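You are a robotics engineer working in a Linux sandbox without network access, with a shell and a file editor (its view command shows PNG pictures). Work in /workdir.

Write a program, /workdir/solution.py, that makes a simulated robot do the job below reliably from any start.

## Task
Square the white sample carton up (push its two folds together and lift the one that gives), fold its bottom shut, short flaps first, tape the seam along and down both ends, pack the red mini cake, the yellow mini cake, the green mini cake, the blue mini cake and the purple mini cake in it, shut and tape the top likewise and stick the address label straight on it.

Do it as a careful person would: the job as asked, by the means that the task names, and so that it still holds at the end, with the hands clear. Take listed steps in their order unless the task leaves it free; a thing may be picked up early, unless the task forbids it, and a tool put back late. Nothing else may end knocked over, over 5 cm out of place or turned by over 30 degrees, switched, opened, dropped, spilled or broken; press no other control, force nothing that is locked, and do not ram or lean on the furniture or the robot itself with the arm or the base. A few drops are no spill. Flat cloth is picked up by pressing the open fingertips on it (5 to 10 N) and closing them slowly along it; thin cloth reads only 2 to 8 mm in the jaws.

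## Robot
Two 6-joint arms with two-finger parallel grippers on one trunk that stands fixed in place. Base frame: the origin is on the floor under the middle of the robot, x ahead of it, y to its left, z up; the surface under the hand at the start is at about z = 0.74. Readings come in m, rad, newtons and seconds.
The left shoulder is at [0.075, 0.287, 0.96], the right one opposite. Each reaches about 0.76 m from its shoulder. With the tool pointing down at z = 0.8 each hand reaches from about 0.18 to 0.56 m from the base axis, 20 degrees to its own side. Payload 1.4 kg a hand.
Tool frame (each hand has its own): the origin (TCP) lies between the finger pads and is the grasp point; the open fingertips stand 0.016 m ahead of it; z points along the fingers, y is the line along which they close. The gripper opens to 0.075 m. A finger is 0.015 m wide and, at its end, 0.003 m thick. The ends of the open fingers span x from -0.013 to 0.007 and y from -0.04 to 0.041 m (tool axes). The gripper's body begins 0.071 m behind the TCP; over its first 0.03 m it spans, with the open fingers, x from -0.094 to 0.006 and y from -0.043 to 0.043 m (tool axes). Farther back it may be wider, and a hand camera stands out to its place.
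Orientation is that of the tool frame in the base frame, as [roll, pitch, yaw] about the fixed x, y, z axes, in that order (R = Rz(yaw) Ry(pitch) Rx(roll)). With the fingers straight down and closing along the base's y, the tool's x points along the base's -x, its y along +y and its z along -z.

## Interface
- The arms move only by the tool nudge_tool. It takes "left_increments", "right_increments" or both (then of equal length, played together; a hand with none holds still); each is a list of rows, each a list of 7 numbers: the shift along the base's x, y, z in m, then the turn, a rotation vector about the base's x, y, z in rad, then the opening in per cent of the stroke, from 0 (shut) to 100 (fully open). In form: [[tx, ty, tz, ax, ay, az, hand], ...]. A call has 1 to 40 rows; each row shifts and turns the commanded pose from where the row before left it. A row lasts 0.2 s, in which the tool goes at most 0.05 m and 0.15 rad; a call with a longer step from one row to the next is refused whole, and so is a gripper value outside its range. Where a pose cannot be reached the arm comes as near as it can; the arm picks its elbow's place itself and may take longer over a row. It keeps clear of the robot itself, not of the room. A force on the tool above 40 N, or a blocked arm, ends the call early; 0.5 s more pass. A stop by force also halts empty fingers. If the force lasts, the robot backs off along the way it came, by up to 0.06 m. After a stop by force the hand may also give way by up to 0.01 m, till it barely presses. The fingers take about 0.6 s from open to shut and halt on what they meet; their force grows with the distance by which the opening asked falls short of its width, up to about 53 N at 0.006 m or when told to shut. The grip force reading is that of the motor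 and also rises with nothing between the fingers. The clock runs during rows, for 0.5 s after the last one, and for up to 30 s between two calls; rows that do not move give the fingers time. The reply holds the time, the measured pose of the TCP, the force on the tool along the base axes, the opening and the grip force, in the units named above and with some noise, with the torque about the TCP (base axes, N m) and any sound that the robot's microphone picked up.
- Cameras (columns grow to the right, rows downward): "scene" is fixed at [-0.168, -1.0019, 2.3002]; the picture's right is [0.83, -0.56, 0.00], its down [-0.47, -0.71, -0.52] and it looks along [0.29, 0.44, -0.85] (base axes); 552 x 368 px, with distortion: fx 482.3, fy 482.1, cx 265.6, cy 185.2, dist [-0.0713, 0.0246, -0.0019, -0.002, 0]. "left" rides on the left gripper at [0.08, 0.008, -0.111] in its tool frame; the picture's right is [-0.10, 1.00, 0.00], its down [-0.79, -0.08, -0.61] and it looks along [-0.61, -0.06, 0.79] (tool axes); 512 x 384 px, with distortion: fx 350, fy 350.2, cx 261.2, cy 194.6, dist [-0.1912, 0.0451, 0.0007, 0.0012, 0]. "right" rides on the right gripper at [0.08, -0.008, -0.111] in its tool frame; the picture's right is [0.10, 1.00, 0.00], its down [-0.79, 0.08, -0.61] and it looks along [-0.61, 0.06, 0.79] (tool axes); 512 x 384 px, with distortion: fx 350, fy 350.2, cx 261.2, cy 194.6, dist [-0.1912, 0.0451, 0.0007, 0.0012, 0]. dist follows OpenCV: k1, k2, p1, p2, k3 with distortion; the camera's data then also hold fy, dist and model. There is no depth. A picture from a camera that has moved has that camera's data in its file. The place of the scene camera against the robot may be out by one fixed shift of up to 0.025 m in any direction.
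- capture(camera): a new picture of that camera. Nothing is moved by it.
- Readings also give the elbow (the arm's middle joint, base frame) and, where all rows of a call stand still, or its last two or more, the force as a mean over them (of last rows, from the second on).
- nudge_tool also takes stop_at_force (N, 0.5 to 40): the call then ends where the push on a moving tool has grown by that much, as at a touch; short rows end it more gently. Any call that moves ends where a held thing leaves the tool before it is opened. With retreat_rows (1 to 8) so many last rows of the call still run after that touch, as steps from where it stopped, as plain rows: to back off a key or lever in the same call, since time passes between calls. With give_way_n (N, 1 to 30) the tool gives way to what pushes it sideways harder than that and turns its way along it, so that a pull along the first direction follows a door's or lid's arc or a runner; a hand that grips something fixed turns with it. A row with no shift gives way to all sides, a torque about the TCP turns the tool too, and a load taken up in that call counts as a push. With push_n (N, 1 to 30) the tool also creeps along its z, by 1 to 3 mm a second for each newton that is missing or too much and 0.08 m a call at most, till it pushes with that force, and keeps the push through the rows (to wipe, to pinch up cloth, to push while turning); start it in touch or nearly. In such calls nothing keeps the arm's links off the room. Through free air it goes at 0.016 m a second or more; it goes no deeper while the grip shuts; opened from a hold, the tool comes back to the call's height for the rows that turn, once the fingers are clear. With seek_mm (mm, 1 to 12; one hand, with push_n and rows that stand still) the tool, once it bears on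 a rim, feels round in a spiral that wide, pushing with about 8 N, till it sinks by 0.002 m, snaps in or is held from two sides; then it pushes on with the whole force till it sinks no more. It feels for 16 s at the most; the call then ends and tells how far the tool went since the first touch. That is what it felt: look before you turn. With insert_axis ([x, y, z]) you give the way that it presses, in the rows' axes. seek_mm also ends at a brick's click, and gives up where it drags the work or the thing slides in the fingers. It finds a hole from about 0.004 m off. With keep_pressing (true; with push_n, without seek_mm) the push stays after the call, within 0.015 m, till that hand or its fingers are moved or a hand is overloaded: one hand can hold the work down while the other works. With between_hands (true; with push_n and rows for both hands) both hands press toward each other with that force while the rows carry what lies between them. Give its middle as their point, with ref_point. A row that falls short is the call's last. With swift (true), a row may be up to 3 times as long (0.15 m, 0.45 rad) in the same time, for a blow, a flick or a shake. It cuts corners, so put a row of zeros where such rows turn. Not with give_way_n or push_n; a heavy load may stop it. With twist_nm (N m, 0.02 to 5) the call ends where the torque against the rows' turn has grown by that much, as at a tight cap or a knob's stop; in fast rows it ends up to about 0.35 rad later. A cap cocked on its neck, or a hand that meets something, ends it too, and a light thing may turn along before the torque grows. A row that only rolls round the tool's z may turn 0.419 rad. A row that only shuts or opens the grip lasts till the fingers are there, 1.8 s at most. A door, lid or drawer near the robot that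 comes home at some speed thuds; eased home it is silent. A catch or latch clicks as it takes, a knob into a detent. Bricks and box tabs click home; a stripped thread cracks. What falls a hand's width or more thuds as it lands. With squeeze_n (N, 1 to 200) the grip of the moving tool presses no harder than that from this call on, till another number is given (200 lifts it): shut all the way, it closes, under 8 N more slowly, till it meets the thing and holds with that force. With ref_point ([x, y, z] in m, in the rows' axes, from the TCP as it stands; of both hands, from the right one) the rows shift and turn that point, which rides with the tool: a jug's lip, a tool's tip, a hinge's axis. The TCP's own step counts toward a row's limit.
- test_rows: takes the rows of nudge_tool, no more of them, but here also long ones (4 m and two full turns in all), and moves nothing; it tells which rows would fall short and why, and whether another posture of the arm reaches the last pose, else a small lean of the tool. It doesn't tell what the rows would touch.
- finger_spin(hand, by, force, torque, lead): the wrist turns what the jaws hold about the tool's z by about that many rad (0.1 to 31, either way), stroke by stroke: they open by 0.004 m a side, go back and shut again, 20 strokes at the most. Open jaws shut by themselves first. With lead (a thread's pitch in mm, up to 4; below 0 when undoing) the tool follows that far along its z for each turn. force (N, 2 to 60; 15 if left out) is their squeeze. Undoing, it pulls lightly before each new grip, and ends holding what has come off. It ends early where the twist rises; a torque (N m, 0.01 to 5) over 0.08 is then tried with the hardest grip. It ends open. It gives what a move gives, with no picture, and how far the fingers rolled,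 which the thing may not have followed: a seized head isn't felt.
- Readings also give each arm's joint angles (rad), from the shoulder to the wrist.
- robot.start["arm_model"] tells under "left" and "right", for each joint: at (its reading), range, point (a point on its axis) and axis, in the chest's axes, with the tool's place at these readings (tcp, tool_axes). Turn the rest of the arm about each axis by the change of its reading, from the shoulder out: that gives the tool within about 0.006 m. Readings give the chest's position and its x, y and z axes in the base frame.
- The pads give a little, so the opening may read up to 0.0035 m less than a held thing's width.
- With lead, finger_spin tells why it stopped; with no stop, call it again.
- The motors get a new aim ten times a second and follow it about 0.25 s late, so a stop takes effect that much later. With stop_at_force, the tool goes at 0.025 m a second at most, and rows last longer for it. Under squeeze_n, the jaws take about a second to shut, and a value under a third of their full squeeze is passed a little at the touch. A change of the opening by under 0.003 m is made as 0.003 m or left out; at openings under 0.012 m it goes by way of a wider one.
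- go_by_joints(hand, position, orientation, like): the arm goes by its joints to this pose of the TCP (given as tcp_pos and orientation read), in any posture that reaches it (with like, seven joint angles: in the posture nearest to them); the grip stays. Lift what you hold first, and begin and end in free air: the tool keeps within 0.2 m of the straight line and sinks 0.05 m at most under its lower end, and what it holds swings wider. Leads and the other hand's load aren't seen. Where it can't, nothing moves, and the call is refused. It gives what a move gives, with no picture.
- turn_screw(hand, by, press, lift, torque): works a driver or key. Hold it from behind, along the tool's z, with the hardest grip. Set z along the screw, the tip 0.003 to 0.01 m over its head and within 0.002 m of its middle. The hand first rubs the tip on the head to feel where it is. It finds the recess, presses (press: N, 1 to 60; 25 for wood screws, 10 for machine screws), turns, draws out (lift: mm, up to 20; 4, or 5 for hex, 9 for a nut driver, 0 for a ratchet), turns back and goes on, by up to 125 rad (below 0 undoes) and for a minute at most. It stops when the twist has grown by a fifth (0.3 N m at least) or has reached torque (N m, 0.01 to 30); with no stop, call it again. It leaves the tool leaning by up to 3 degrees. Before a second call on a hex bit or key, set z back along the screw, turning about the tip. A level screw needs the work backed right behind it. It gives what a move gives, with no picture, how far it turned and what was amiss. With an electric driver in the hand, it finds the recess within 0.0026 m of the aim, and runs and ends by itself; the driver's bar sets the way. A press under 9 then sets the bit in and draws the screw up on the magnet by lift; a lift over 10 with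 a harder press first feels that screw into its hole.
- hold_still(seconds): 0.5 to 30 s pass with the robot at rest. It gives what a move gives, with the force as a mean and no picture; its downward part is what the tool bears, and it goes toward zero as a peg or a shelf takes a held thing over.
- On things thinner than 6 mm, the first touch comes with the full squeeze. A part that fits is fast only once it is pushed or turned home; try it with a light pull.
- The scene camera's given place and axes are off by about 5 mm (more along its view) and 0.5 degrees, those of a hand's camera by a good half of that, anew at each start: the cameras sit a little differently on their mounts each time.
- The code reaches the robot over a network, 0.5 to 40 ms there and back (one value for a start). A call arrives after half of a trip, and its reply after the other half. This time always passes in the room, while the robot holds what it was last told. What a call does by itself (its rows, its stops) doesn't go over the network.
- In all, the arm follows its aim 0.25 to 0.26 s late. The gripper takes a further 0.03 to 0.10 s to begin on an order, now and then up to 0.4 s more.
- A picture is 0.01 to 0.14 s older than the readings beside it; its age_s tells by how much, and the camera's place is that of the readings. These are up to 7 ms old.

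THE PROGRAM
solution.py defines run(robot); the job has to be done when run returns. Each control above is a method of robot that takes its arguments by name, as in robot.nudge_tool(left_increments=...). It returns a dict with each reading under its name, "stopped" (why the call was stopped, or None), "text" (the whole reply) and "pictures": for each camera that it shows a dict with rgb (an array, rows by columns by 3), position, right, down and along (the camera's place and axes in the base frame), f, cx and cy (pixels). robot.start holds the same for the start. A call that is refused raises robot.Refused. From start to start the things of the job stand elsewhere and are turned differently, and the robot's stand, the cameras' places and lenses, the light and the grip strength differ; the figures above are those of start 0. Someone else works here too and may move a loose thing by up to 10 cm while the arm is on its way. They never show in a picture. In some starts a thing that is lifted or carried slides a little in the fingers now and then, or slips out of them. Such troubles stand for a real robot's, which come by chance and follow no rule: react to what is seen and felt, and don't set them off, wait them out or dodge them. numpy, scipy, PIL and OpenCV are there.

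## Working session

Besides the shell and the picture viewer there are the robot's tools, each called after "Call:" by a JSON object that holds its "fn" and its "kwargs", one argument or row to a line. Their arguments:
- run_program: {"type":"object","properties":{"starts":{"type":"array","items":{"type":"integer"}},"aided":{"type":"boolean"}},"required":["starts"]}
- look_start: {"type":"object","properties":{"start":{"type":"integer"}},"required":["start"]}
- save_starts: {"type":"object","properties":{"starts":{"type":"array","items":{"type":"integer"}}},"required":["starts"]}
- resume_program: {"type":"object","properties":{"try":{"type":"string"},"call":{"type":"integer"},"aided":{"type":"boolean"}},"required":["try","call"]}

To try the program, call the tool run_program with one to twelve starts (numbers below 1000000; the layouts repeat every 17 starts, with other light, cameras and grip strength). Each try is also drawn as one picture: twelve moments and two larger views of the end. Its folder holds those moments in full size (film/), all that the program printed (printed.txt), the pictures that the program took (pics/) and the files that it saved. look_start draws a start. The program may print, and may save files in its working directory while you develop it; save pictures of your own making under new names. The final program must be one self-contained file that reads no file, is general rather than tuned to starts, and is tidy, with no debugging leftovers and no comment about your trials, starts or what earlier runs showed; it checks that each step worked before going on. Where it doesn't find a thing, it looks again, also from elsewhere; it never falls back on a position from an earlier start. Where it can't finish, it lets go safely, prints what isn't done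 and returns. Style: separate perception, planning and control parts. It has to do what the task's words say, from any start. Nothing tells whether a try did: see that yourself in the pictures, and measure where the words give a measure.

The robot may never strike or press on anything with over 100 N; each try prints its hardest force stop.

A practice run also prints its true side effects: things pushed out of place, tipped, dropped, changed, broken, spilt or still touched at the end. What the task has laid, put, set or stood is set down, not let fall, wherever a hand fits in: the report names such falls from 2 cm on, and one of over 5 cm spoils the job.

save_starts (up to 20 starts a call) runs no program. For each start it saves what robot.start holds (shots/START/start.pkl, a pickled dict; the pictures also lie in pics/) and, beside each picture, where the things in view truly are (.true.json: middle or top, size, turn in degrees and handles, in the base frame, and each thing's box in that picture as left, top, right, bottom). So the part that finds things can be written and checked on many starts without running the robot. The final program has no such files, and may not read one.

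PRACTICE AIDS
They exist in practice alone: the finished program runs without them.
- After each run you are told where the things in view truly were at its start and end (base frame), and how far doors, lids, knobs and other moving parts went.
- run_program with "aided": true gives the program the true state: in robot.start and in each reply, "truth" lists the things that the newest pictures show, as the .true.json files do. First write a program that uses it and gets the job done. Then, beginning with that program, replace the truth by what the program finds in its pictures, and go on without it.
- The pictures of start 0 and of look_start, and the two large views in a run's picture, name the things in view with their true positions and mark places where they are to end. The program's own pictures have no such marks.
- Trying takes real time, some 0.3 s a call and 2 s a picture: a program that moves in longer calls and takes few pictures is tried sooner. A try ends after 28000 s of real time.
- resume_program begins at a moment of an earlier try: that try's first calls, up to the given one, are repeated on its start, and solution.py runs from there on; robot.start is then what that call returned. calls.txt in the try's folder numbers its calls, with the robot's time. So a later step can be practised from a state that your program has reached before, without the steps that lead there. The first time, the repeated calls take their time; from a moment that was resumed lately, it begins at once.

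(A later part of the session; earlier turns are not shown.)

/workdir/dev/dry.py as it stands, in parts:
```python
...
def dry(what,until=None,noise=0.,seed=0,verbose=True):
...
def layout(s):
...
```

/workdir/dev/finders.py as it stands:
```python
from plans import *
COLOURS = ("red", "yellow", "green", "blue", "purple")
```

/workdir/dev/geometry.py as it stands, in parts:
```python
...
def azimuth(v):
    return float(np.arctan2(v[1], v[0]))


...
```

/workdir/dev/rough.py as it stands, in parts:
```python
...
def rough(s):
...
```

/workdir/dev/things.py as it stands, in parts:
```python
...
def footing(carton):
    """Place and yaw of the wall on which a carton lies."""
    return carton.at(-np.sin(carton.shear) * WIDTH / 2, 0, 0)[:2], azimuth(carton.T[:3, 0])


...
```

```bash
cd /workdir/dev && sed -n 1,330p job.py
```

```text
from finders import *


# =====================================================================================
# Control: the steps of the job
# =====================================================================================
NONE = np.zeros((0, 4))
CAKE_SPOTS = ((-0.076, -0.08, 0.04), (-0.076, -0.08, -0.04), (-0.012, -0.028, 0.04), (-0.012, -0.028, -0.04), (0.028, 0.012, 0))
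SIGHT = {"left": unit(vec(0.25, -0.6, -0.75)), "right": unit(vec(0.4, 0.3, -0.85))}


def confirm(condition, otherwise):
    if not condition:
        raise Failure(otherwise)


class Job:
    def __init__(self, robot):
        self.arms = Mover(robot)
        self.things = self.arms.things
        self.gun_home = self.gun_grip = self.gun_rest = None

    @property
    def carton(self):
        return self.things["carton"]

    # ---- looking -------------------------------------------------------------------
    def pictures(self, cameras):
        self.arms.rest()
        return [self.arms.look(camera) for camera in cameras]

    def view_from(self, hands, target, distance=0.42):
        poses = {hand: plan_view(self.arms, hand, target, SIGHT[hand], distance) for hand in hands}
        try:
            self.arms.travel(poses, STROKE)
        except Failure:
            for hand in hands:
                self.arms.travel({hand: plan_view(self.arms, hand, target, SIGHT[hand], distance)}, STROKE)

    def see_carton(self, expected=None, hands=tuple(SIDE)):
        """Measure the carton anew; the given hands are free to move for a good view."""
        self.things["carton"] = expected = expected or self.carton
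        self.view_from(hands, expected.T[:3, 3])
        self.things["carton"] = find_carton(self.pictures(("scene", *SIDE)), expected, self.arms)
        return self.carton

    def survey(self):
        views = survey(self.arms)
        self.arms.adopt(calibrate(views)[0])
        self.things.update(find_things(views, self.arms.look("scene")))

    # ---- small motions -------------------------------------------------------------
    def move(self, paths, **options):
        stop = self.arms.follow(paths, **options)
        confirm(not stop, "an arm was stopped: %s" % stop)

    def go(self, hand, *path, **options):
        self.move({hand: path}, **options)

    def arrive(self, hand, T, **options):
        self.go(hand, T, **options)
        self.arms.settle({hand: T})

    def pinch(self, paths):
        """Hands come by the first pose of their paths to the second, and take a flap there."""
        arms, poses = self.arms, {hand: path[1] for hand, path in paths.items()}
        arms.travel({hand: path[0] for hand, path in paths.items()}, PINCH_OPENING)
        self.move({hand: [T] for hand, T in poses.items()}, speed=0.08)
        arms.settle(poses, 0.003, 2)
        self.move({hand: [Step(arms.aimed(hand), opening=0)] for hand in poses}, rest=3)
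        for hand in poses:
            confirm(0.0012 < arms.width(hand) < 0.009, "the %s hand has missed the flap" % hand)

    # ---- loose things --------------------------------------------------------------
    def pick_cake(self, hand, name, tilt):
        """Take a cake with the given tilt of the tool; returns the tool's pose in the cake's frame."""
        arms, grips = self.arms, cake_grips([CAKE_TILTS[tilt]], CAKE_YAWS)
        for _ in range(3):
            expected = self.things[name]
            swing = np.abs(arms.model[hand].rough_joints(expected.T @ grips) - arms.posture(hand)).max(1)
            grip = best(grips, cake_merits(arms, hand, name, expected.T)[tilt], "take the %s cake" % name, 0.15, -0.005 * swing)
            arms.travel({hand: raised(expected.T @ grip, 0.06)}, CAKE_OPENING)
            cake = self.things[name] = find_cake(self.pictures([hand]), name, expected)
            if norm(cake.T[:3, 3] - expected.T[:3, 3]) < 0.012:
                break
        self.go(hand, raised(cake.T @ grip, 0.04), raised(cake.T @ grip, 0.002), speed=0.08)
        arms.settle({hand: cake.T @ grip})
        arms.grip(hand, 0, 8, squeeze_n=3)
        confirm(0.044 < arms.width(hand) < 0.06, "the %s cake is not in the hand" % name)
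        grip = inv(cake.T) @ arms.where(hand)
        arms.take(hand, carried(inv(grip), Cake.BALLS))
        del self.things[name]
        self.go(hand, raised(arms.aimed(hand), 0.07), speed=0.1)
        return grip

    def set_cake_down(self, hand, path, opening):
        """The path leads from free air to above the place, down, along to the place, and up again."""
        arms, (entry, above, low, there, clear) = self.arms, path
        arms.travel({hand: entry}, speed=0.16, turn=0.55)
        self.arrive(hand, above, speed=0.1)
        arms.bias[hand] = (arms.aimed(hand) - above)[:3, 3]
        arms.track([{hand: [Step(T)]} for T in (low, there, raised(there, -0.004))], speed=0.06)
        arms.let_go(hand, opening)
        self.go(hand, clear, entry, speed=0.1)
        arms.grip(hand, opening, 1, squeeze_n=200)

    def move_cake(self, name, zone, tilts=None):
        """Carry a cake to a free spot clear of the zone's points, where the right hand can take it with one of the tilts, if any are given."""
        arms, cake = self.arms, self.things[name]
        others = [other for other in self.things if other not in (name, "table")]
        spots = [on_table((x, y)) for x in np.arange(0.22, 0.62, 0.025) for y in np.arange(-0.1, 0.34, 0.025)]
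        spots = [T for T in spots if self.things["bench"].inside(T[:3, 3]) > 0.05 and Cake(T).distance(zone).min() > 0.02
                 and clearance(arms, raised(T, 0.02)[None, :3, 3], others) > Cake.RADIUS + 0.022]
        spots.sort(key=lambda T: norm(T[:2, 3] - (0.33, -0.1)) + 0.3 * norm(T[:3, 3] - cake.T[:3, 3]))
        taking, found = {hand: cake_merits(arms, hand, name, cake.T).max(1) for hand in SIDE}, (-9,)
        for T in spots:
            for hand in [hand for hand in SIDE if taking[hand].max() > found[0]]:
                setting = cake_merits(arms, hand, name, T)
                merits = np.minimum(np.minimum(taking[hand], setting.max(1)), 0.15) - 0.0002 * np.abs(CAKE_TILTS)
                merit = min(merits.max(), cake_merits(arms, "right", name, T)[tilts].max() if tilts is not None else 9)
                if merit > found[0]:
                    found = (merit, hand, merits.argmax(), T, setting[merits.argmax()].argmax())
            if found[0] > 0.08:
                break
        require(found[0], "move the %s cake" % name)
        _, hand, tilt, T, yaw = found
        arms.travel({OTHER[hand]: PARK[OTHER[hand]]})
        self.pick_cake(hand, name, tilt)
        there = T @ cake_grips([CAKE_TILTS[tilt]], CAKE_YAWS)[yaw]
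        self.set_cake_down(hand, [raised(there, height) for height in (0.07, 0.04, 0.008, 0.004, 0.04)], CAKE_OPENING)
        self.things[name] = Cake(T)

    def take_gun(self, grip, lift):
        arms = self.arms
        for _ in range(3):
            expected = self.things["gun"]
            self.view_from(["right"], tf(expected.T, Gun.MIDDLE), 0.36)
            gun = self.things["gun"] = find_gun(self.pictures(["right"]), expected)
            if separation(gun, expected) < 0.03:
                break
        require(gun_merits(arms, gun, grip[None])[0], "take the tape gun")
        arms.travel({"right": raised(gun.T @ grip, 0.06)}, 0.05)
        self.arrive("right", gun.T @ grip, speed=0.08)
        arms.grip("right", 0, 5, squeeze_n=200)
        confirm(0.017 < arms.width("right") < 0.027, "the tape gun is not in the hand")
        self.gun_home, self.gun_rest, self.gun_grip = self.gun_home or gun, gun, grip
        arms.take("right", carried(inv(grip), Gun.BALLS), Gun.MASS, tf(inv(grip), Gun.CENTRE))
        del self.things["gun"]
        self.go("right", raised(gun.T @ grip, lift), speed=0.05)

    def put_gun_down(self, place):
        arms, T = self.arms, place.T @ self.gun_grip
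        self.go("right", raised(T, 0.015), speed=0.08, turn=0.4)
        self.go("right", Step(T, -2 * EZ, inv(self.gun_grip)[:3, 3] / 2), speed=0.04)
        self.things["gun"], self.gun_grip = place, None
        arms.let_go("right", 0.05)
        self.go("right", raised(T, 0.06))

    def move_gun(self, places, liking, taping=False):
        grip, place = plan_gun_move(self.arms, self.things["gun"], places, liking, taping)
        self.take_gun(grip, 0.03)
        self.arms.travel({"right": raised(place.T @ grip, 0.03)}, speed=0.1, turn=0.4)
        self.put_gun_down(place)

    def stage_gun(self):
        """Lay the gun so that the hand can take it for taping."""
        if gun_merits(self.arms, self.things["gun"], TAPING_GRIP[None])[0] < 0.03:
            places = gun_places((22, 28, 34, 40))
            self.move_gun(places, [-separation(place, self.gun_home or self.things["gun"]) for place in places], True)

    def return_gun(self):
        if self.gun_home and separation(self.things["gun"], self.gun_home) > 0.02:
            self.move_gun([self.gun_home], [0])

    # ---- the carton's place and shape ----------------------------------------------
    def drag(self, goal, spots, force):
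        """Slide the carton to a pose with fingertips that press on it."""
        arms, carton = self.arms, self.carton
        paths, merit = plan_drag(arms, carton, goal, spots)
        if merit < 0:
            paths, merit = plan_drag(arms, carton, between(carton.T, goal, 0.6), {"right": np.mean(list(spots.values()), 0)})
        require(merit, "drag the carton")
        arms.travel({hand: raised(path[0], 0.04) for hand, path in paths.items()}, 0)
        self.move({hand: [raised(path[0], 0.004), Step(path[0], -force * EZ)] for hand, path in paths.items()}, speed=0.06)
        pulls = {hand: 0.3 * force * unit(tf(path[-1], TIP) - tf(path[0], TIP) + 1e-9) - force * EZ for hand, path in paths.items()}
        arms.track([{hand: [Step(path[k], pulls[hand])] for hand, path in paths.items()} for k in (1, 2, 3)], np.eye(3)[:2], speed=0.06)
        ends = {hand: arms.where(hand) for hand in paths}
        self.move({hand: [T, raised(T, 0.04)] for hand, T in ends.items()}, speed=0.1)
        self.see_carton(carton.moved_to(goal if len(paths) == 2 else between(carton.T, goal, 0.6)))

    def make_room(self):
        """Bring the flat carton to where it can be squared, and the loose things out of its way."""
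        arms = self.arms
        for _ in range(4):
            flat = self.carton
            there = plan_squaring_site(arms, flat)
            way = [flat.moved_to(between(flat.T, there.T, part)).points() for part in (0.33, 0.66)]
            hands = [arms.spheres(hand, poses, 0) for hand, poses in squaring_poses(there).items()]
            hands = [centres.reshape(-1, 3) - np.tile(radii, len(centres))[:, None] * EZ for centres, radii in hands]
            stands = [Carton(standing_site(arms, yaw) @ pose(TOP * EZ)).points() for yaw in (WORKING_YAW, TAPING_YAW)]
            zone = np.concatenate([squaring_sweep(there)] + way * (separation(there, flat) > 0.001) + hands + stands)
            for name in COLOURS:
                if self.things[name].distance(zone).min() < 0.012:
                    self.move_cake(name, zone)
            if clearance(arms, zone, ["gun"]) < 0.012:
                places = [place for place in gun_places((0, 12, 24, 30, 36)) if min(block.distance(zone).min() for block in place.blocks()) > 0.02]
                self.move_gun(places, [0.2 * (gun_merits(arms, place, TAPING_GRIP[None])[0] > 0.06) - separation(place, self.things["gun"])
                                       for place in places])
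            if separation(there, flat) < 0.001:
                return
            self.drag(there.T, {"left": (-0.1, 0.004, 0), "right": (0.08, 0.006, 0)}, 4)
        raise Failure("the flat carton does not come to its place")

    def lead_fold(self, flat, *stages):
        """Lead the right fold along its arc through stages (angle, force), against the left fingertip on the other fold."""
        left, steps = fold_tool("left", flat, -0.125, 0), []
        for angle, force in stages:
            T = on_arc(flat, angle)
            push = force * unit(tf(left, TIP) - tf(T, TIP))
            steps.append((Step(left, -push * vec(1, 1, 0) - 2 * EZ), Step(T, push)))
        self.move(dict(zip(SIDE, zip(*steps))), speed=0.05)
        radius = norm(tf(self.arms.where("right"), TIP) - tf(on_table(*footing(flat)), (LENGTH / 2, 0, 0)))
        confirm(radius > 0.145, "the fingertip has slipped off the fold")

    def buckle(self, flat, height):
        """Push the flat carton's folds together and lift the right one."""
        arms, u = self.arms, heading(footing(flat)[1])
        down = {"left": fold_tool("left", flat, -0.135, 0), "right": fold_tool("right", flat, 0.309, 0)}
        arms.travel({hand: raised(T, 0.05) for hand, T in down.items()}, 0)
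        self.move({hand: [raised(T, 0.008)] for hand, T in down.items()}, speed=0.08)
        arms.settle({hand: raised(T, 0.008) for hand, T in down.items()}, 0.003, 1)
        self.move({hand: [Step(raised(arms.aimed(hand), -0.008), -3 * EZ)] for hand in SIDE}, speed=0.04, rest=1)
        height += tf(arms.where("right"), TIP)[2] - TABLE_Z
        self.go("right", raised(down["right"], height))
        arms.settle({"right": fold_tool("right", flat, 0.301, height)}, 0.0007, 4)
        left, right = fold_tool("left", flat, -0.125, 0), shifted(arms.aimed("right"), -0.009 * u)
        for force, lift in ((3, 0), (12, 0), (25, 0), (25, 0.007), (25, 0.02)):
            self.move({"left": [Step(left, force * u - 2 * EZ)], "right": [Step(raised(right, lift), -force * u)]}, speed=0.03)
        self.lead_fold(flat, (15, 25), (25, 22), (35, 17))
        span = norm(tf(arms.where("right"), TIP) - tf(arms.where("left"), TIP))
        confirm(span < 0.389, "the carton has not opened")

    def meet_fold(self, flat, angle):
        """Set the fingertips on both folds of a carton that stands partly open."""
        arms, u = self.arms, heading(footing(flat)[1])
        left, right = fold_tool("left", flat, -0.137, 0), on_arc(flat, angle)
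        outward = unit(heading(footing(flat)[1]) * np.cos(angle * DEG / 2) + EZ * np.sin(angle * DEG / 2))
        arms.travel({"left": raised(shifted(left, -0.01 * u), 0.04), "right": shifted(right, 0.04 * outward)}, 0)
        self.move({"left": [raised(left, 0.006), Step(left, -2 * EZ)], "right": [shifted(right, 0.016 * outward)]}, speed=0.06)
        arms.settle({"right": shifted(right, 0.016 * outward)}, 0.001)
        self.lead_fold(flat, (angle, 3), (angle, np.interp(angle, (20, 60, 90), (20, 9, 6))))

    def lean_over(self, flat, angle, seconds):
        """Lead the walls from their angle over to the other side and keep them there, so that they spring back square."""
        press = unit(-EZ - 0.22 * heading(footing(flat)[1]))
        self.lead_fold(flat, *[stage for stage in ((45, 13), (55, 10), (65, 8), (78, 6)) if stage[0] > angle], (max(angle, 90), 6))
        self.move({"left": [fold_tool("left", flat, -0.16, 0.04), fold_tool("left", flat, -0.24, 0.12)],
                   "right": [Step(on_arc(flat, 94), 8 * press), Step(on_arc(flat, 98), 11 * press)]})
        self.go("right", *[Step(on_arc(flat, angle), 10 * press) for angle in (108, 116, 124, 132, 137)], speed=0.05)
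        self.arms.rest(seconds)
        self.go("right", *[Step(on_arc(flat, angle), 2 * press) for angle in (125, 112, 100)], raised(on_arc(flat, 94), 0.008),
                raised(on_arc(flat, 94), 0.05), speed=0.06)
        self.see_carton(lying_carton(*footing(flat), 0, flat.flaps))

    def square(self):
        for seconds in (6, 10, 20):
            angle = 90 - self.carton.shear / DEG
            if angle < 12:
                self.buckle(self.carton, 0.007)
            else:
                self.meet_fold(self.carton, angle)
            self.lean_over(self.carton, angle, seconds)
            if self.carton.shear < 4 * DEG:
                break
        confirm(abs(self.carton.shear) < 12 * DEG, "the carton is not square")

    def stand_up(self, foot):
        arms, carton = self.arms, self.carton
        meet, path, merit, standing = plan_stand_up(arms, carton, standing_site(arms, WORKING_YAW), foot)
        require(merit, "stand the carton up")
        arms.travel({"right": drawn_back(meet, FLAP_ENTRY)}, 0.05)
        self.arrive("right", meet, speed=0.06)
        self.go("right", Step(between(meet, path[0], 0.5), opening=0.02), Step(path[0], opening=0), rest=3, speed=0.05)
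        confirm(0.0012 < arms.width("right") < 0.009, "the right hand has missed the flap")
        self.go("right", *[raised(T, -0.004 * (k >= 4)) for k, T in enumerate(path)][1:], speed=0.06, rest=1)
        arms.grip("right", 0.05)
        self.go("right", drawn_back(path[-1], 0.06), speed=0.08)
        self.see_carton(standing.folded({FAR_FLAP: -10 * DEG}))

    def lay_down(self):
        arms = self.arms
        for _ in range(3):
            there = plan_turning_site(arms, self.carton)
            if there is self.carton:
                break
            self.drag(there.T, {"left": (-0.092, 0.0, TOP + 0.002), "right": (0.092, 0.0, TOP + 0.002)}, 4)
        path, merit, lying_down = plan_lay_down(arms, self.carton)
        require(merit, "lay the carton down")
        arms.travel({"left": PARK["left"], "right": raised(path[0], 0.04)}, 0)
        self.arrive("right", raised(path[0], 0.008), speed=0.06)
        arms.bias["right"] = (arms.aimed("right") - raised(path[0], 0.008))[:3, 3]
        arms.track([{"right": [Step(T, -force * EZ)]} for T, force in zip(path, (4, 4, 3, 2, 1.5))], np.eye(3)[:2], speed=0.04)
        self.go("right", *[shifted(T, arms.bias["right"]) for T in path[5:]], speed=0.03)
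        self.see_carton(lying_down)

    # ---- flaps ---------------------------------------------------------------------
    def spread(self):
        arms = self.arms
        paths, spread = plan_spread(arms, self.carton, standing_site(arms, TAPING_YAW), -46 * DEG)
        self.pinch(paths)
        self.move({hand: [Step(T, -EZ) for T in path[2:5]] for hand, path in paths.items()}, speed=0.06)
        arms.rest(4)
        self.move({hand: [path[3], Step(path[3], opening=PINCH_OPENING)] for hand, path in paths.items()}, speed=0.08)
        self.move({hand: [path[5]] for hand, path in paths.items()})
        self.see_carton(spread)

    def fold(self, hand, pinch, roll, press, holding=None):
        """Bend a flap and keep the fingertip on it. The other hand, if it is holding a flap down, leaves when this one takes over."""
        arms = self.arms
        self.pinch({hand: pinch})
        self.go(hand, *roll[:3], speed=0.07)
        if holding:
            self.leave_flap(OTHER[hand], holding)
            arms.travel({OTHER[hand]: PARK[OTHER[hand]]})
        arms.track([{hand: [step]} for step in roll[3:] + press + press[-1:]], EZ[None], speed=0.07)

    def leave_flap(self, hand, steps):
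        self.go(hand, steps[-2].T, raised(steps[2].T, 0.01), raised(steps[2].T, 0.06), speed=0.08)

    def fold_alone(self, hand, key, last, seconds):
```

```bash
cd /workdir/dev && sed -n 331,480p job.py; cat drive.py dry.py rough.py dbg.py
```

```text
        arms, carton = self.arms, self.carton
        plan = plan_fold(arms, hand, carton, key, last)
        arms.travel({OTHER[hand]: PARK[OTHER[hand]]})
        self.fold(hand, *plan)
        arms.rest(seconds)
        self.leave_flap(hand, plan[2])
        self.see_carton(carton.folded({key: 0.64 * (last - 12) * DEG}))

    def crease(self, hand, key, seconds):
        """Bend a flap far beyond level, so that it springs back to level."""
        arms, carton = self.arms, self.carton
        steps = plan_crease(arms, hand, carton, key)
        arms.travel({OTHER[hand]: PARK[OTHER[hand]], hand: raised(steps[0].T, 0.03)}, steps[0].opening)
        arms.track([{hand: [step]} for step in steps[:1] * 2 + steps + steps[-1:]], speed=0.05)
        arms.rest(seconds)
        self.go(hand, *[Step(step.T, opening=step.opening) for step in steps[-2::-1]], raised(steps[0].T, 0.03), speed=0.06)
        self.see_carton(carton.folded({key: PI / 2}))

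    def fold_short_flaps(self):
        self.fold_alone("right", RIGHT_FLAP, 100, 3)
        self.crease("right", RIGHT_FLAP, 2)

    def fold_far_flap(self):
        """The right hand folds the left short flap and holds it down till the far flap lies over it."""
        arms, carton = self.arms, self.carton
        short, far = plan_trapping(arms, carton)
        arms.travel({"left": PARK["left"]})
        self.fold("right", *short)
        self.fold("left", *far, holding=short[2])
        arms.rest(6)
        self.leave_flap("left", far[2])
        self.see_carton(carton.folded({LEFT_FLAP: 87 * DEG, FAR_FLAP: 50 * DEG}))

    def slide_to_site(self):
        arms = self.arms
        for _ in range(2):
            site = standing_site(arms, TAPING_YAW)
            off = difference(self.carton.T, site)
            if norm(off[:2]) < 0.016 and abs(off[5]) < 5 * DEG:
                break
            hand, path, there = plan_slide(arms, self.carton, site)
            arms.travel({OTHER[hand]: PARK[OTHER[hand]]})
            self.pinch({hand: path})
            self.go(hand, Step(path[2], -0.5 * EZ), speed=0.04, turn=0.15)
            arms.settle({hand: path[2]}, 0.003, 2)
            self.go(hand, Step(path[2], opening=PINCH_OPENING), path[3], speed=0.08)
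            self.see_carton(there)

    def fold_long_flaps(self):
        """Leaves the left hand holding both flaps down."""
        arms = self.arms
        self.fold_alone("left", NEAR_FLAP, 90, 6)
        self.slide_to_site()
        carton = self.carton
        hold = plan_press(arms, "left", carton, [(-0.075, 0)], STROKE, alone=False)
        arms.travel({"left": raised(hold, 0.065)}, STROKE)
        self.go("left", raised(hold, 0.04), Step(raised(hold, 0.025), -3 * EZ), Step(hold, -10 * EZ), Step(hold, -16 * EZ), speed=0.04)
        carton = self.see_carton(carton.folded({key: PI / 2 for key in LONG_FLAPS + SHORT_FLAPS}), ["right"])
        confirm(min(carton.flaps[key] for key in LONG_FLAPS) > 80 * DEG, "the long flaps are not down")

    # ---- tape ----------------------------------------------------------------------
    def tape(self):
        arms, carton = self.arms, self.carton
        R = carton.T[:3, :3]
        raises, merit = plan_taping(arms, carton, TAPING_GRIP)
        require(merit, "tape the seam")
        self.take_gun(TAPING_GRIP, 0.06)
        grip = self.gun_grip
        roller = inv(grip)[:3, 3]

        def step(x, z, raise_by, fx=0.0, fz=0.0):
            return Step(gun_upright(carton, x, z, raise_by) @ grip, R @ vec(fx, 0, fz), roller)

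        def run(steps):
            for s in steps:
                pressing = R.T @ s.wrench[:3]
                brace = Step(arms.aimed("left"), -17 * EZ - 0.6 * pressing[0] * R[:, 0])
                arms.track([{"right": [s]}], R.T[np.abs(pressing) < 1.2], meanwhile={"left": [brace]}, speed=0.05)

        steps = [step(x, z, raise_by, fx, fz) for (x, z, _, _, fx, fz), raise_by in zip(TAPE_PATH, raises)]
        cuts = [step(-WALL_RUN, TAPE_PATH[-1][1], raise_by, 4, 0) for raise_by in (42, 50, 56, 62)]
        off = step(-WALL_RUN - 0.025, TAPE_PATH[-1][1], 42)
        beside = arms.spheres("right", [s.T for s in steps[HAND_OVER:] + cuts + [off]])
        hold = plan_press(arms, "left", carton, [(-0.097, 0.046), (-0.08, 0.054), (-0.055, 0.066)], 0, beside, "hold the carton")
        arms.travel({"right": steps[0].T}, speed=0.15, turn=0.5)
        run(steps[:HAND_OVER + 1])
        self.go("left", arms.aimed("left"), raised(arms.aimed("left"), 0.035))
        arms.travel({"left": raised(hold, 0.03)}, 0)
        self.go("left", hold, Step(hold, -16 * EZ), speed=0.06)
        run(steps[HAND_OVER + 1:])
        for cut in cuts:
            run([cut])
            if arms.heard("snap"):
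                break
        self.move({"right": [off], "left": [Step(hold, -12 * EZ)]}, speed=0.05)
        self.go("left", hold, raised(hold, 0.03))
        arms.travel({"left": PARK["left"]})
        arms.travel({"right": raised(self.gun_rest.T @ grip, 0.06)}, speed=0.15, turn=0.5)
        self.put_gun_down(self.gun_rest)
        self.see_carton()

    # ---- cakes and label -----------------------------------------------------------
    def pack(self, name):
        arms, spot = self.arms, CAKE_SPOTS[COLOURS.index(name)]
        paths, setting = plan_packing(arms, name, self.carton, spot)
        enough = min(0.09, setting.max() - 0.02)
        if np.minimum(setting, cake_merits(arms, "right", name, self.things[name].T).max(1) + 0.04).max() < enough:
            self.move_cake(name, self.carton.points(), setting > enough)
        arms.travel({"left": PARK["left"]})
        tilt = best(range(len(paths)), np.minimum(setting, cake_merits(arms, "right", name, self.things[name].T).max(1) + 0.04),
                    "pack the %s cake" % name, 0.2, -0.0002 * np.abs(CAKE_TILTS))
        self.pick_cake("right", name, tilt)
        self.set_cake_down("right", paths[tilt], 0.066)
        self.things[name] = Cake(self.carton.T @ pose((*spot[1:], FLOOR)))

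    def stick_label(self):
        arms, carton = self.arms, self.carton
        arms.travel({"right": PARK["right"]})
        self.view_from(["left"], self.things["feeder"].T[:3, 3], 0.33)
        label = (self.things.update(feeder=find_feeder(self.pictures(["left"]), self.things["feeder"])) or self.things["feeder"]).T
        way = np.array([label, shifted(label, -0.04 * label[:3, 0]), label_on(carton, 0, 0.012, 12), label_on(carton, 0.07, 0.07, 20)])
        grip = best(LABEL_GRIPS, arms.merits("left", way[:, None] @ LABEL_GRIPS, 0.035, ("feeder", "carton"), ends=0).min(0), "take the label",
                    0.15, -0.001 * np.arange(len(LABEL_GRIPS)))
        arms.travel({"left": way[1] @ grip}, 0.035)
        self.arrive("left", label @ grip, speed=0.04)
        arms.grip("left", 0, 5)
        self.go("left", *[shifted(label @ grip, rise * EZ - back * label[:3, 0]) for rise, back in ((0.015, 0.005), (0.05, 0.03))], speed=0.025)
        self.go("left", shifted(label @ grip, 0.14 * EZ - 0.06 * label[:3, 0]), speed=0.06)
        arms.take("left", carried(inv(grip), balls((-0.03, 0, -0.015), (0.03, 0, -0.055), 0.04, 2)))
        arms.travel({"left": label_on(carton, 0, 0.1) @ grip}, speed=0.12, turn=0.4)
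        self.arrive("left", label_on(carton, 0, 0.075, 5) @ grip, speed=0.05)
        offset = (arms.aimed("left") - label_on(carton, 0, 0.075, 5) @ grip)[:3, 3]
        self.go("left", *[shifted(label_on(carton, 0, height, pitch) @ grip, offset) for height, pitch in ((0.04, 15), (0.012, 12))], speed=0.03)
        arms.take("left", NONE)
        dab = plan_press(arms, "right", carton, [(0.015, 0)], alone=False)
        arms.travel({"right": raised(dab, 0.05)}, 0)
        self.go("right", dab, Step(dab, -8 * EZ), speed=0.05)
        arms.grip("left", 0.014)
        self.go("left", label_on(carton, 0.05, 0.012, 12) @ grip, speed=0.02)
        self.go("left", label_on(carton, 0.07, 0.07, 20) @ grip)
        self.go("right", dab, raised(dab, 0.05))
        arms.travel({"left": PARK["left"]})
        for x in (0.028, -0.015, -0.055):
            dab = plan_press(arms, "right", carton, [(x, 0)], 0.04)
            arms.travel({"right": raised(dab, 0.04)}, 0.04)
            self.go("right", dab, Step(dab, -7 * EZ), dab, raised(dab, 0.04), speed=0.06)
        self.see_carton()
"""dev driver: truth-backed finders, checkpoints, dry world"""
import glob, time, copy
import job as J
from job import *
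from lab import Lab, log, pickle, os, sys, traceback
from lab2 import true_carton
np.set_printoptions(precision=3,suppress=True,linewidth=200)
EDGE=dict(enumerate((.16,.35,.23,.22,.31,.29,.18,.32,.21,.27,.25,.33,.28,.30,.35,.17,.30)))
def relabel(c,guess):
    best=None
    for s in ((1,1,1),(1,-1,-1),(-1,1,-1),(-1,-1,1)):
        T=c.T@pose(R=np.diag(s).astype(float)); score=np.trace(T[:3,:3].T@guess.T[:3,:3])
        if best is None or score>best[0]: best=(score,Carton(T,{(e*s[2],a,d*s[a]):v for (e,a,d),v in c.flaps.items()},c.shear*s[2]))
    return best[1]
def truth_carton(truth):
    """frame with z toward the top end"""
    loc={'left':-EX,'right':EX,'front':EY,'back':-EY}
    shear=(90-truth.get('right wall',truth.get('left wall'))['now'])*DEG; best=None
    for sh in (shear,-shear):
        c=Carton(np.eye(4),None,sh); P=[];Q=[]
        for k,t in truth.items():
            w=k.split()
            if k=='carton': P.append(c.hinge(1,1,1)[:3,3]*vec(1,1,0)); Q.append(t['centre'])
            elif w[-1]=='flap':
                key=(1 if w[1]=='top' else -1,int(w[0] in('front','back')),int(loc[w[0]].sum())); P.append(c.hinge(*key)[:3,3]); Q.append(t['pivot']); c.flaps[key]=t['now']*DEG
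            elif w[-1]=='wall': P.append(c.hinge(1,int(w[0]=='back'),int(loc[w[0]].sum()))[:3,3]*vec(1,1,0)); Q.append(t['centre'])
        P,Q=np.array(P),np.array(Q); R,e=Rotation.align_vectors(Q-Q.mean(0),P-P.mean(0)); R=R.as_matrix(); c.T=pose(Q.mean(0)-R@P.mean(0),R)
        if best is None or e<best[0]: best=(e,c)
    return best[1],best[0]
def show(c):
    f=lambda e:' '.join('%d'%round(c.flaps[(e,)+k[1:]]/DEG) for k in (LEFT_FLAP,RIGHT_FLAP,NEAR_FLAP,FAR_FLAP))
    return 'at %s yaw %.1f z%s shear %.1f LRNF %s / %s'%(c.T[:3,3],azimuth(c.T[:3,0])/DEG,c.T[:3,2].round(2),c.shear/DEG,f(1),f(-1))
def cake_colours(views,cakes):
    hues=dict(red=0,yellow=25,green=52,blue=112,purple=142); S=np.zeros((len(cakes),5))
    for v in views:
        hsv=cv2.cvtColor(v.rgb,cv2.COLOR_RGB2HSV).astype(float)
        for i,t in enumerate(cakes):
            uv=v.project(np.array([vec(*t['centre'])+.016*heading(a)+.015*EZ for a in range(6)]))
            for u,w in uv[v.shows(uv)].astype(int):
                if hsv[w,u,1]>130 and hsv[w,u,2]>40: S[i]+=[abs(wrap(hsv[w,u,0]-h,180))<12 for h in hues.values()]
    from scipy.optimize import linear_sum_assignment
    return {COLOURS[j]:cakes[i] for i,j in zip(*linear_sum_assignment(-S))}
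class Truth:
    def __init__(s,lab,start): s.r=lab; s.start=start
    def keep(s,kind,views,expected,true,**k):
        pickle.dump(dict(kind=kind,views=views,expected=expected,true=true,n=s.r.n,**k),open('see_%03d_%s.pkl'%(s.r.n,kind),'wb'))
    def gun(s): t=s.r.truth['red tape gun']; return Gun.lying_at(t['centre'],t['yaw']*DEG)
    def feeder(s): t=s.r.truth['address label']; return Feeder(pose(t['centre'],rz((t['yaw']+90)*DEG)))
    def find_things(s,views,scene):
        s.keep('things',views+[scene],None,None)
        c=truth_carton(s.r.truth)[0]; c=relabel(c,Carton(pose(R=lying(-PI/2)))); c=lying_carton(*footing(c),FLAT)
        d=dict(bench=Bench(on_table((EDGE[s.start],-.2)),.5),feeder=s.feeder(),gun=s.gun(),carton=c)
        d.update({k:Cake(on_table(t['centre'])) for k,t in cake_colours(views,list(s.r.all_cakes.values())).items()})
        s.keep('things',views+[scene],None,d,raw=dict(s.r.truth)); return d
    def find_carton(s,views,expected,arms):
        fresh={k:t for k,t in s.r.truth.items() if t['n']>s.r.n-len(views)}
        c,e=truth_carton({**{k:t for k,t in s.r.truth.items() if 'wall' in k and not any('wall' in f for f in fresh)},**fresh})
        for k,t in s.r.truth.items():
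            w=k.split()
            if w[-1]=='flap': c.flaps[(1 if w[1]=='top' else -1,int(w[0] in('front','back')),1 if w[0] in('right','front') else -1)]=t['now']*DEG
        c=relabel(c,expected); log('SEE',s.r.n,show(c),'off',(difference(expected.T,c.T)*np.r_[[1000]*3,[1/DEG]*3]).round(),'fit %.4f'%e)
        s.keep('carton',views,expected,c,arms=[arms.spheres(h,arms.where(h),arms.width(h)) for h in SIDE],things=dict(arms.things))
        assert c.T[:3,2]@expected.T[:3,2]>.8 and max(abs(c.flaps[k]-expected.flaps[k]) for k in c.flaps)<28*DEG,'unexpected'
        return c
    def find_cake(s,views,name,expected):
        t=min(s.r.cakes,key=lambda t:norm(t['centre']-expected.T[:3,3])); c=Cake(on_table(t['centre'])); log('CAKE',s.r.n,name,t['centre'],(c.T-expected.T)[:2,3])
        s.keep('cake',views,expected,c,name=name); return c
    def find_gun(s,views,expected): g=s.gun(); log('GUN',s.r.n,difference(expected.T,g.T)); s.keep('gun',views,expected,g); return g
    def find_feeder(s,views,expected): g=s.feeder(); s.keep('feeder',views,expected,g); return g
    def install(s):
        for n in dir(s):
            if n.startswith('find_'): setattr(J,n,getattr(s,n))
def steps():
    close=lambda end:[(end+'_spread',Job.spread),(end+'_short',Job.fold_short_flaps),(end+'_far',Job.fold_far_flap),(end+'_long',Job.fold_long_flaps),(end+'_tape',Job.tape)]
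    return ([('survey',Job.survey),('room',Job.make_room),('square',Job.square),('stand',lambda j:j.stand_up(HEIGHT/2+FLAP)),('stage',Job.stage_gun)]+close('b')
        +[('lay',Job.lay_down),('stand2',lambda j:j.stand_up(TOP))]+close('t')[:1]+[(c,lambda j,c=c:j.pack(c)) for c in COLOURS]+close('t')[1:]
        +[('label',Job.stick_label),('home',Job.return_gun)])
def checkpoint(job,lab,name,tag=''):
    a=job.arms; d={k:v for k,v in a.__dict__.items() if k not in('robot','reading')}
    pickle.dump(dict(name=name,arms=d,job={k:v for k,v in job.__dict__.items() if k not in('arms','things')},n=lab.n,truth=lab.truth,cakes=lab.cakes,all_cakes=lab.all_cakes,
        reading={k:v for k,v in a.reading.items() if k!='pictures'}),open('ck_%03d_%s%s.pkl'%(lab.n,name,tag),'wb'))
    log('CK',lab.n,name,'t=%.0f'%a.reading['time'])
def load_checkpoint(job,lab,f):
    d=pickle.load(open(f,'rb')); job.arms.__dict__.update(d['arms']); job.arms.reading=d['reading']; job.things=job.arms.things; job.arms.__dict__.setdefault('adrift',set()); job.things.update(table=TABLE,trunk=TRUNK); job.__dict__.update(d['job']); job.last=d['name']
    lab.n,lab.truth,lab.cakes,lab.all_cakes=d['n'],d['truth'],d['cakes'],d['all_cakes']; return d['name']
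def play(job,lab,after,until):
    todo=steps(); names=[n for n,_ in todo]
    for name,f in todo[names.index(after)+1 if after else 0:names.index(until)+1 if until else None]:
        f(job); checkpoint(job,lab,name); job.last=name
def run(robot,ck=None,until=None):
    lab=Lab(robot); start=int(os.getcwd().split('start')[-1]); Truth(lab,start%17).install()
    if ck:
        class S: start=pickle.load(open(ck,'rb'))['reading']
        job=Job(S); job.arms.robot=lab; after=load_checkpoint(job,lab,ck)
    else: job,after=Job(lab),None
    try: play(job,lab,after,until)
    except Exception as e:
        log(traceback.format_exc()); print('FAILED',lab.n,e)
        checkpoint(job,lab,getattr(job,'last',after),'_failed')
        for c in ('scene','left','right'): job.arms.look(c)
        log('END',show(relabel(truth_carton(lab.truth)[0],job.carton)))
"""dry run of the job against an ideal robot and world: python dry.py LAYOUT|CHECKPOINT [until] [noise]"""
from drive import *
import drive, lab
class Dry:
    class Refused(Exception): pass
    def __init__(s,start):
        s.r={k:v for k,v in start.items() if k!='truth'}; s.r['pictures']=pickle.load(open('/workdir/shots/3/start.pkl','rb'))['pictures']; s.start=s.r; s.t=0; s.n=0
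        s.T={h:forward(h,np.delete(s.r[h+'_joint angles'],2)) for h in SIDE}; s.truth={}; s.cakes=[]; s.all_cakes={}
    def reply(s):
        r=dict(s.r); r['stopped']=None; r['text']=''; r['time']=s.t; s.n+=1
        for h in SIDE:
            r[h+'_joint angles']=np.insert(inverse(h,s.T[h]),2,0); r[h+'_tcp_pos']=s.T[h][:3,3]; r[h+'_orientation']=Rotation.from_matrix(s.T[h][:3,:3]).as_euler('xyz')
        return r
    def nudge_tool(s,**k):
        n=0
        for h in SIDE:
            for row in k.get(h+'_increments',[]):
                assert norm(row[:3])<=.05 and norm(row[3:6])<=.15, row
                s.T[h]=moved(s.T[h],np.array(row[:6]))
            n=max(n,len(k.get(h+'_increments',[])))
        s.t+=n*.2+.5; return s.reply()
    def go_by_joints(s,hand,position,orientation,like=None):
        s.T[hand]=pose(position,Rotation.from_euler('xyz',orientation).as_matrix()); s.t+=2; return s.reply()
    def hold_still(s,seconds): s.t+=seconds; return s.reply()
    def capture(s,camera): return s.reply()
def dry(what,until=None,noise=0.,seed=0,verbose=True):
    os.makedirs('/workdir/tmp/dry',exist_ok=True); os.chdir('/workdir/tmp/dry'); rnd=np.random.default_rng(seed)
    def jitter(c):
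        if not noise: return c
        return c.moved_to(turned(shifted(c.T,np.r_[rnd.normal(0,noise*.01,2),0]),rz(rnd.normal(0,noise*3*DEG)),c.T[:3,3]))
    J.find_carton=lambda views,expected,arms: jitter(expected)
    J.find_cake=lambda views,name,expected: expected
    J.find_gun=J.find_feeder=lambda views,expected: expected
    J.confirm=lambda *a: None
    low=[]
    def require(merit,what):
        if merit<float(os.environ.get("LOW",.1)): low.append('%s %.2f'%(what,merit))
    import search, plans
    J.require=search.require=plans.require=require
    Arms.where=lambda s,h: s.aimed(h) if h in s.goal else s.model[h].true_pose(s.joints(h))
    if isinstance(what,str):
        d=Dry(pickle.load(open(what,'rb'))['reading']); job=Job(d); after=load_checkpoint(job,d,what); d.T=dict(job.arms.aim)
    else:
        d=Dry(pickle.load(open('/workdir/shots/3/start.pkl','rb'))); job=Job(d); job.things.update(what); after='survey'; job.arms.swing({h:[PARK[h]] for h in SIDE})
    todo=steps(); names=[n for n,_ in todo]; out=[]
    for name,f in todo[names.index(after)+1:names.index(until)+1 if until else None]:
        t,c=d.t,time.time(); del low[:]
        try: f(job)
        except Exception as e:
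            if verbose: traceback.print_exc()
            out.append('%s FAILED %s %s'%(name,e,low)); print(out[-1]) if verbose else 0; break
        if low: out.append('%s: %s'%(name,'; '.join(low)))
        if verbose: print('%-9s %4.0fs cpu %.1f %s'%(name,d.t-t,time.time()-c,'; '.join(low)),flush=True)
    return job,out,d.t
def layout(s):
    f=glob.glob('/workdir/runs/*_start%d/see_*_things.pkl'%s)
    if f: return pickle.load(open(sorted(f)[-1],'rb'))['true']
    from rec import load
    class L: truth={}; all_cakes={}; n=0
    for x in load('6_%d'%s):
        for t in x[3].get('truth',[]):
            if t['name']=='mini cake': L.all_cakes[tuple(t['centre'])]=t
            else: L.truth[t['name'].replace('white sample ','').replace('carton ','')]=t
    views,scene,_=pickle.load(open(glob.glob('/workdir/runs/006_start%d/survey.pkl'%s)[0],'rb')); T=Truth(L,s); T.keep=lambda *a:0
    return T.find_things(views,scene)
if __name__=='__main__':
    a=sys.argv[1:]+[None]*3
    job,_,t=dry(layout(int(a[0])) if a[0].isdigit() else a[0],a[1] if a[1]!='-' else None,float(a[2] or 0)); print('total %.0f s'%t)
from dry import *
from layouts import truth
def rough(s):
    st=pickle.load(open(f'/workdir/shots/{s}/start.pkl','rb')); v=View(st['pictures']['scene']); d,ck=truth(s)
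    c=d.get('carton') or {1:dict(centre=(.53,-.165),yaw=-87),7:dict(centre=(.484,-.19),yaw=-89)}[s]; t=d['address label']
    g=plane_grid(pose((0,0,.79)),(.1,.8),(-.9,-.45),.002); h=cv2.cvtColor(v.sample(v.rgb,v.project(g)),cv2.COLOR_RGB2HSV); m=((h[...,0]<7)|(h[...,0]>175))&(h[...,1]>150)&(h[...,2]>90)
    P=g[m][:,:2]; u=np.linalg.svd(P-P.mean(0),full_matrices=False)[2][0]; u*=np.sign(u[0]); dist=cv2.distanceTransform(cv2.morphologyEx(m.astype(np.uint8),cv2.MORPH_CLOSE,np.ones((5,5))),2,5); hub=g.reshape(-1,3)[dist.argmax()]
    yaw=np.clip(azimuth(u)-12*DEG,-15*DEG,42*DEG); gun=Gun(on_table(hub,yaw,.029)@pose((.1045,-.059,0)))
    if s==8: gun=Gun.lying_at((.37,-.69),-8*DEG)
    L=dict(bench=Bench(on_table((EDGE[s],-.2)),.5),feeder=Feeder(pose(t['centre'],rz((t['yaw']+90)*DEG))),gun=gun,carton=lying_carton(c['centre'],c['yaw']*DEG,FLAT))
    L.update({k:Cake(on_table(t['centre'])) for k,t in cake_colours([v],ck).items()}); return L
if __name__=='__main__':
    for s in map(int,sys.argv[1:]):
        L=rough(s); g=L['gun']; job,out,t=dry(L,None,float(os.environ.get('NOISE',0)),s,False); print(s,'gun',tf(g.T,g.MIDDLE)[:2].round(2),round(azimuth(g.T[:3,0])/DEG),'%.0fs'%t,' | '.join(out),flush=True)
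from dry import *
def ck(pattern):
    f=sorted(glob.glob('/workdir/runs/'+pattern))[-1]
    d=Dry(pickle.load(open(f,'rb'))['reading']); job=Job(d); load_checkpoint(job,d,f); d.T=dict(job.arms.aim); return job
def att(T):
    z=T[:3,2]; a=azimuth(z); p=np.arcsin(-z[2]); R=(rz(a)@ry(p-PI/2)@FINGERS_DOWN).T@T[:3,:3]
    return tuple(round(x/DEG) for x in (a,p,azimuth(R[:,0])))
def why(arms,hand,T,opening=None,carton=None,skip=(),ends=2):
    m=arms.model[hand]; q=m.rough_joints(T); M=np.minimum(q-JOINT_LOW,JOINT_HIGH-q); M[2]=min(M[2],.6*(q[2]-ELBOW_STRAIGHT-.2))
    S=arms.shape(hand,opening)[ends:]; C,R=arm_balls(m,q,S); w=[]
    for name,t in arms.things.items():
        bl=(carton or t).blocks(skip) if name=='carton' else t.blocks()
        D=np.array([b.distance(C[0])-R for b in bl]); k,j=np.unravel_index(D.argmin(),D.shape); w.append((D.min(),'%s%d/b%d'%(name,k,j+ends)))
    w.append((Room(m,S,[Block(np.eye(4),(5,6),(5,6),(5,6))]).clearance(q)[0],'self'))
    return '%s %s J%d %.2f '%(tf(T,TIP),att(T),M.argmin()+1,M.min())+' '.join('%s %.0f'%(n,1000*d) for d,n in sorted(w)[:2])
```

```bash
cd /workdir/dev && cat > dryall.py <<'EOF'
"""python dryall.py [until] [layouts...]: dry runs on the recorded surveys"""
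from dry import *
REC={0:17,1:18,2:19,3:3,4:21,5:22,6:23,7:24,8:25,9:26,10:10,11:11,12:29,13:30,14:31,15:15}
def lay(k):
    if k in REC: return layout(REC[k])
    from rough import rough
    return rough(k)
if __name__=='__main__':
    until=sys.argv[1] if sys.argv[1]!='-' else None
    for k in list(map(int,sys.argv[2:])) or range(17):
        L=lay(k); g=L['gun']; p,y=footing(L['carton'])
        job,out,t=dry(L,until,float(os.environ.get('NOISE',0)),k+int(os.environ.get('SEED',0)),False)
        print(k,'gun',tf(g.T,g.MIDDLE)[:2].round(2),round(azimuth(g.T[:3,0])/DEG),'carton',p.round(2),round(y/DEG),'%.0fs'%t,' | '.join(out),flush=True)
EOF
export OMP_NUM_THREADS=1 OPENBLAS_NUM_THREADS=1; (LOW=.02 python dryall.py - 0 1 2 3 4 5 6 7 8 > /tmp/a.txt 2>&1 &) ; time LOW=.02 python dryall.py - 9 10 11 12 13 14 15 16 > /tmp/b.txt 2>&1; sleep 30; cat /tmp/a.txt /tmp/b.txt | cut -c1-600
```

```text
0 gun [ 0.4  -0.65] 3 carton [ 0.35 -0.23] -110 860s b_spread: spread the long flaps -0.04 | b_far: fold a flap 0.02 | t_spread: spread the long flaps -0.00
1 gun [ 0.61 -0.53] -3 carton [ 0.52 -0.15] -87 76s stage FAILED [0.025913652963876488, -0.009334874771344537, 0.04315675317635226, -0.043599820972899654, -0.1236749516947583, 0.016200875437639962, 0] []
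2 gun [ 0.58 -0.62] 36 carton [ 0.43 -0.16] -62 74s stage FAILED a pose is beyond the reach of the right arm ['move the tape gun -0.56', 'take the tape gun -0.56']
9 gun [ 0.49 -0.68] 4 carton [ 0.41 -0.23] -82 89s stand FAILED a pose is beyond the reach of the right arm []
Traceback (most recent call last):
  File "/workdir/dev/dryall.py", line 11, in <module>
    L=lay(k); g=L['gun']; p,y=footing(L['carton'])
  File "/workdir/dev/dryall.py", line 5, in lay
    if k in REC: return layout(REC[k])
                        ~~~~~~^^^^^^^^
  File "/workdir/dev/dry.py", line 65, in layout
    return T.find_things(views,scene)
           ~~~~~~~~~~~~~^^^^^^^^^^^^^
  File "/workdir/dev/drive.py", line 54, in find_things
    s.keep('things',views+[scene],None,d,raw=dict(s.r.truth)); return d
    ~~~~~~^^^^^^^^^^^^^^^^^^^^^^^^^^^^^^^^^^^^^^^^^^^^^^^^^^^
TypeError: layout.<locals>.<lambda>() got an unexpected keyword argument 'raw'
real	0m3.042s
user	0m2.915s
sys	0m0.104s
```

```bash
cd /workdir/dev && sed -i 's/T.keep=lambda \*a:0/T.keep=lambda *a,**k:0/' dry.py && sleep 45; cat /tmp/a.txt | cut -c1-400; python dry.py 26 stand 2>&1 | tail -20
```

```text
0 gun [ 0.4  -0.65] 3 carton [ 0.35 -0.23] -110 860s b_spread: spread the long flaps -0.04 | b_far: fold a flap 0.02 | t_spread: spread the long flaps -0.00
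1 gun [ 0.61 -0.53] -3 carton [ 0.52 -0.15] -87 76s stage FAILED [0.025913652963876488, -0.009334874771344537, 0.04315675317635226, -0.043599820972899654, -0.1236749516947583, 0.016200875437639962, 0] []
2 gun [ 0.58 -0.62] 36 carton [ 0.43 -0.16] -62 74s stage FAILED a pose is beyond the reach of the right arm ['move the tape gun -0.56', 'take the tape gun -0.56']
3 gun [ 0.46 -0.62] 12 carton [ 0.37 -0.21] -88 895s b_spread: spread the long flaps -0.04 | b_far: fold a flap 0.02 | t_spread: spread the long flaps -0.00
         ~^^^^^
  File "/workdir/dev/drive.py", line 75, in <lambda>
    return ([('survey',Job.survey),('room',Job.make_room),('square',Job.square),('stand',lambda j:j.stand_up(HEIGHT/2+FLAP)),('stage',Job.stage_gun)]+close('b')
                                                                                                  ~~~~~~~~~~^^^^^^^^^^^^^^^
  File "/workdir/dev/job.py", line 287, in stand_up
    self.go("right", drawn_back(path[-1], 0.06), speed=0.08)
    ~~~~~~~^^^^^^^^^^^^^^^^^^^^^^^^^^^^^^^^^^^^^^^^^^^^^^^^^
  File "/workdir/dev/job.py", line 58, in go
    self.move({hand: path}, **options)
    ~~~~~~~~~^^^^^^^^^^^^^^^^^^^^^^^^^
  File "/workdir/dev/job.py", line 54, in move
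    stop = self.arms.follow(paths, **options)
  File "/workdir/dev/control.py", line 128, in follow
    d, sent = difference(a.T, b.T), difference(self.command_for(hand, a), self.command_for(hand, b))
                                                                          ~~~~~~~~~~~~~~~~^^^^^^^^^
  File "/workdir/dev/control.py", line 92, in command_for
    raise Failure("a pose is beyond the reach of the %s arm" % hand)
geometry.Failure: a pose is beyond the reach of the right arm
stand FAILED a pose is beyond the reach of the right arm ['stand the carton up 0.09']
total 89 s
```

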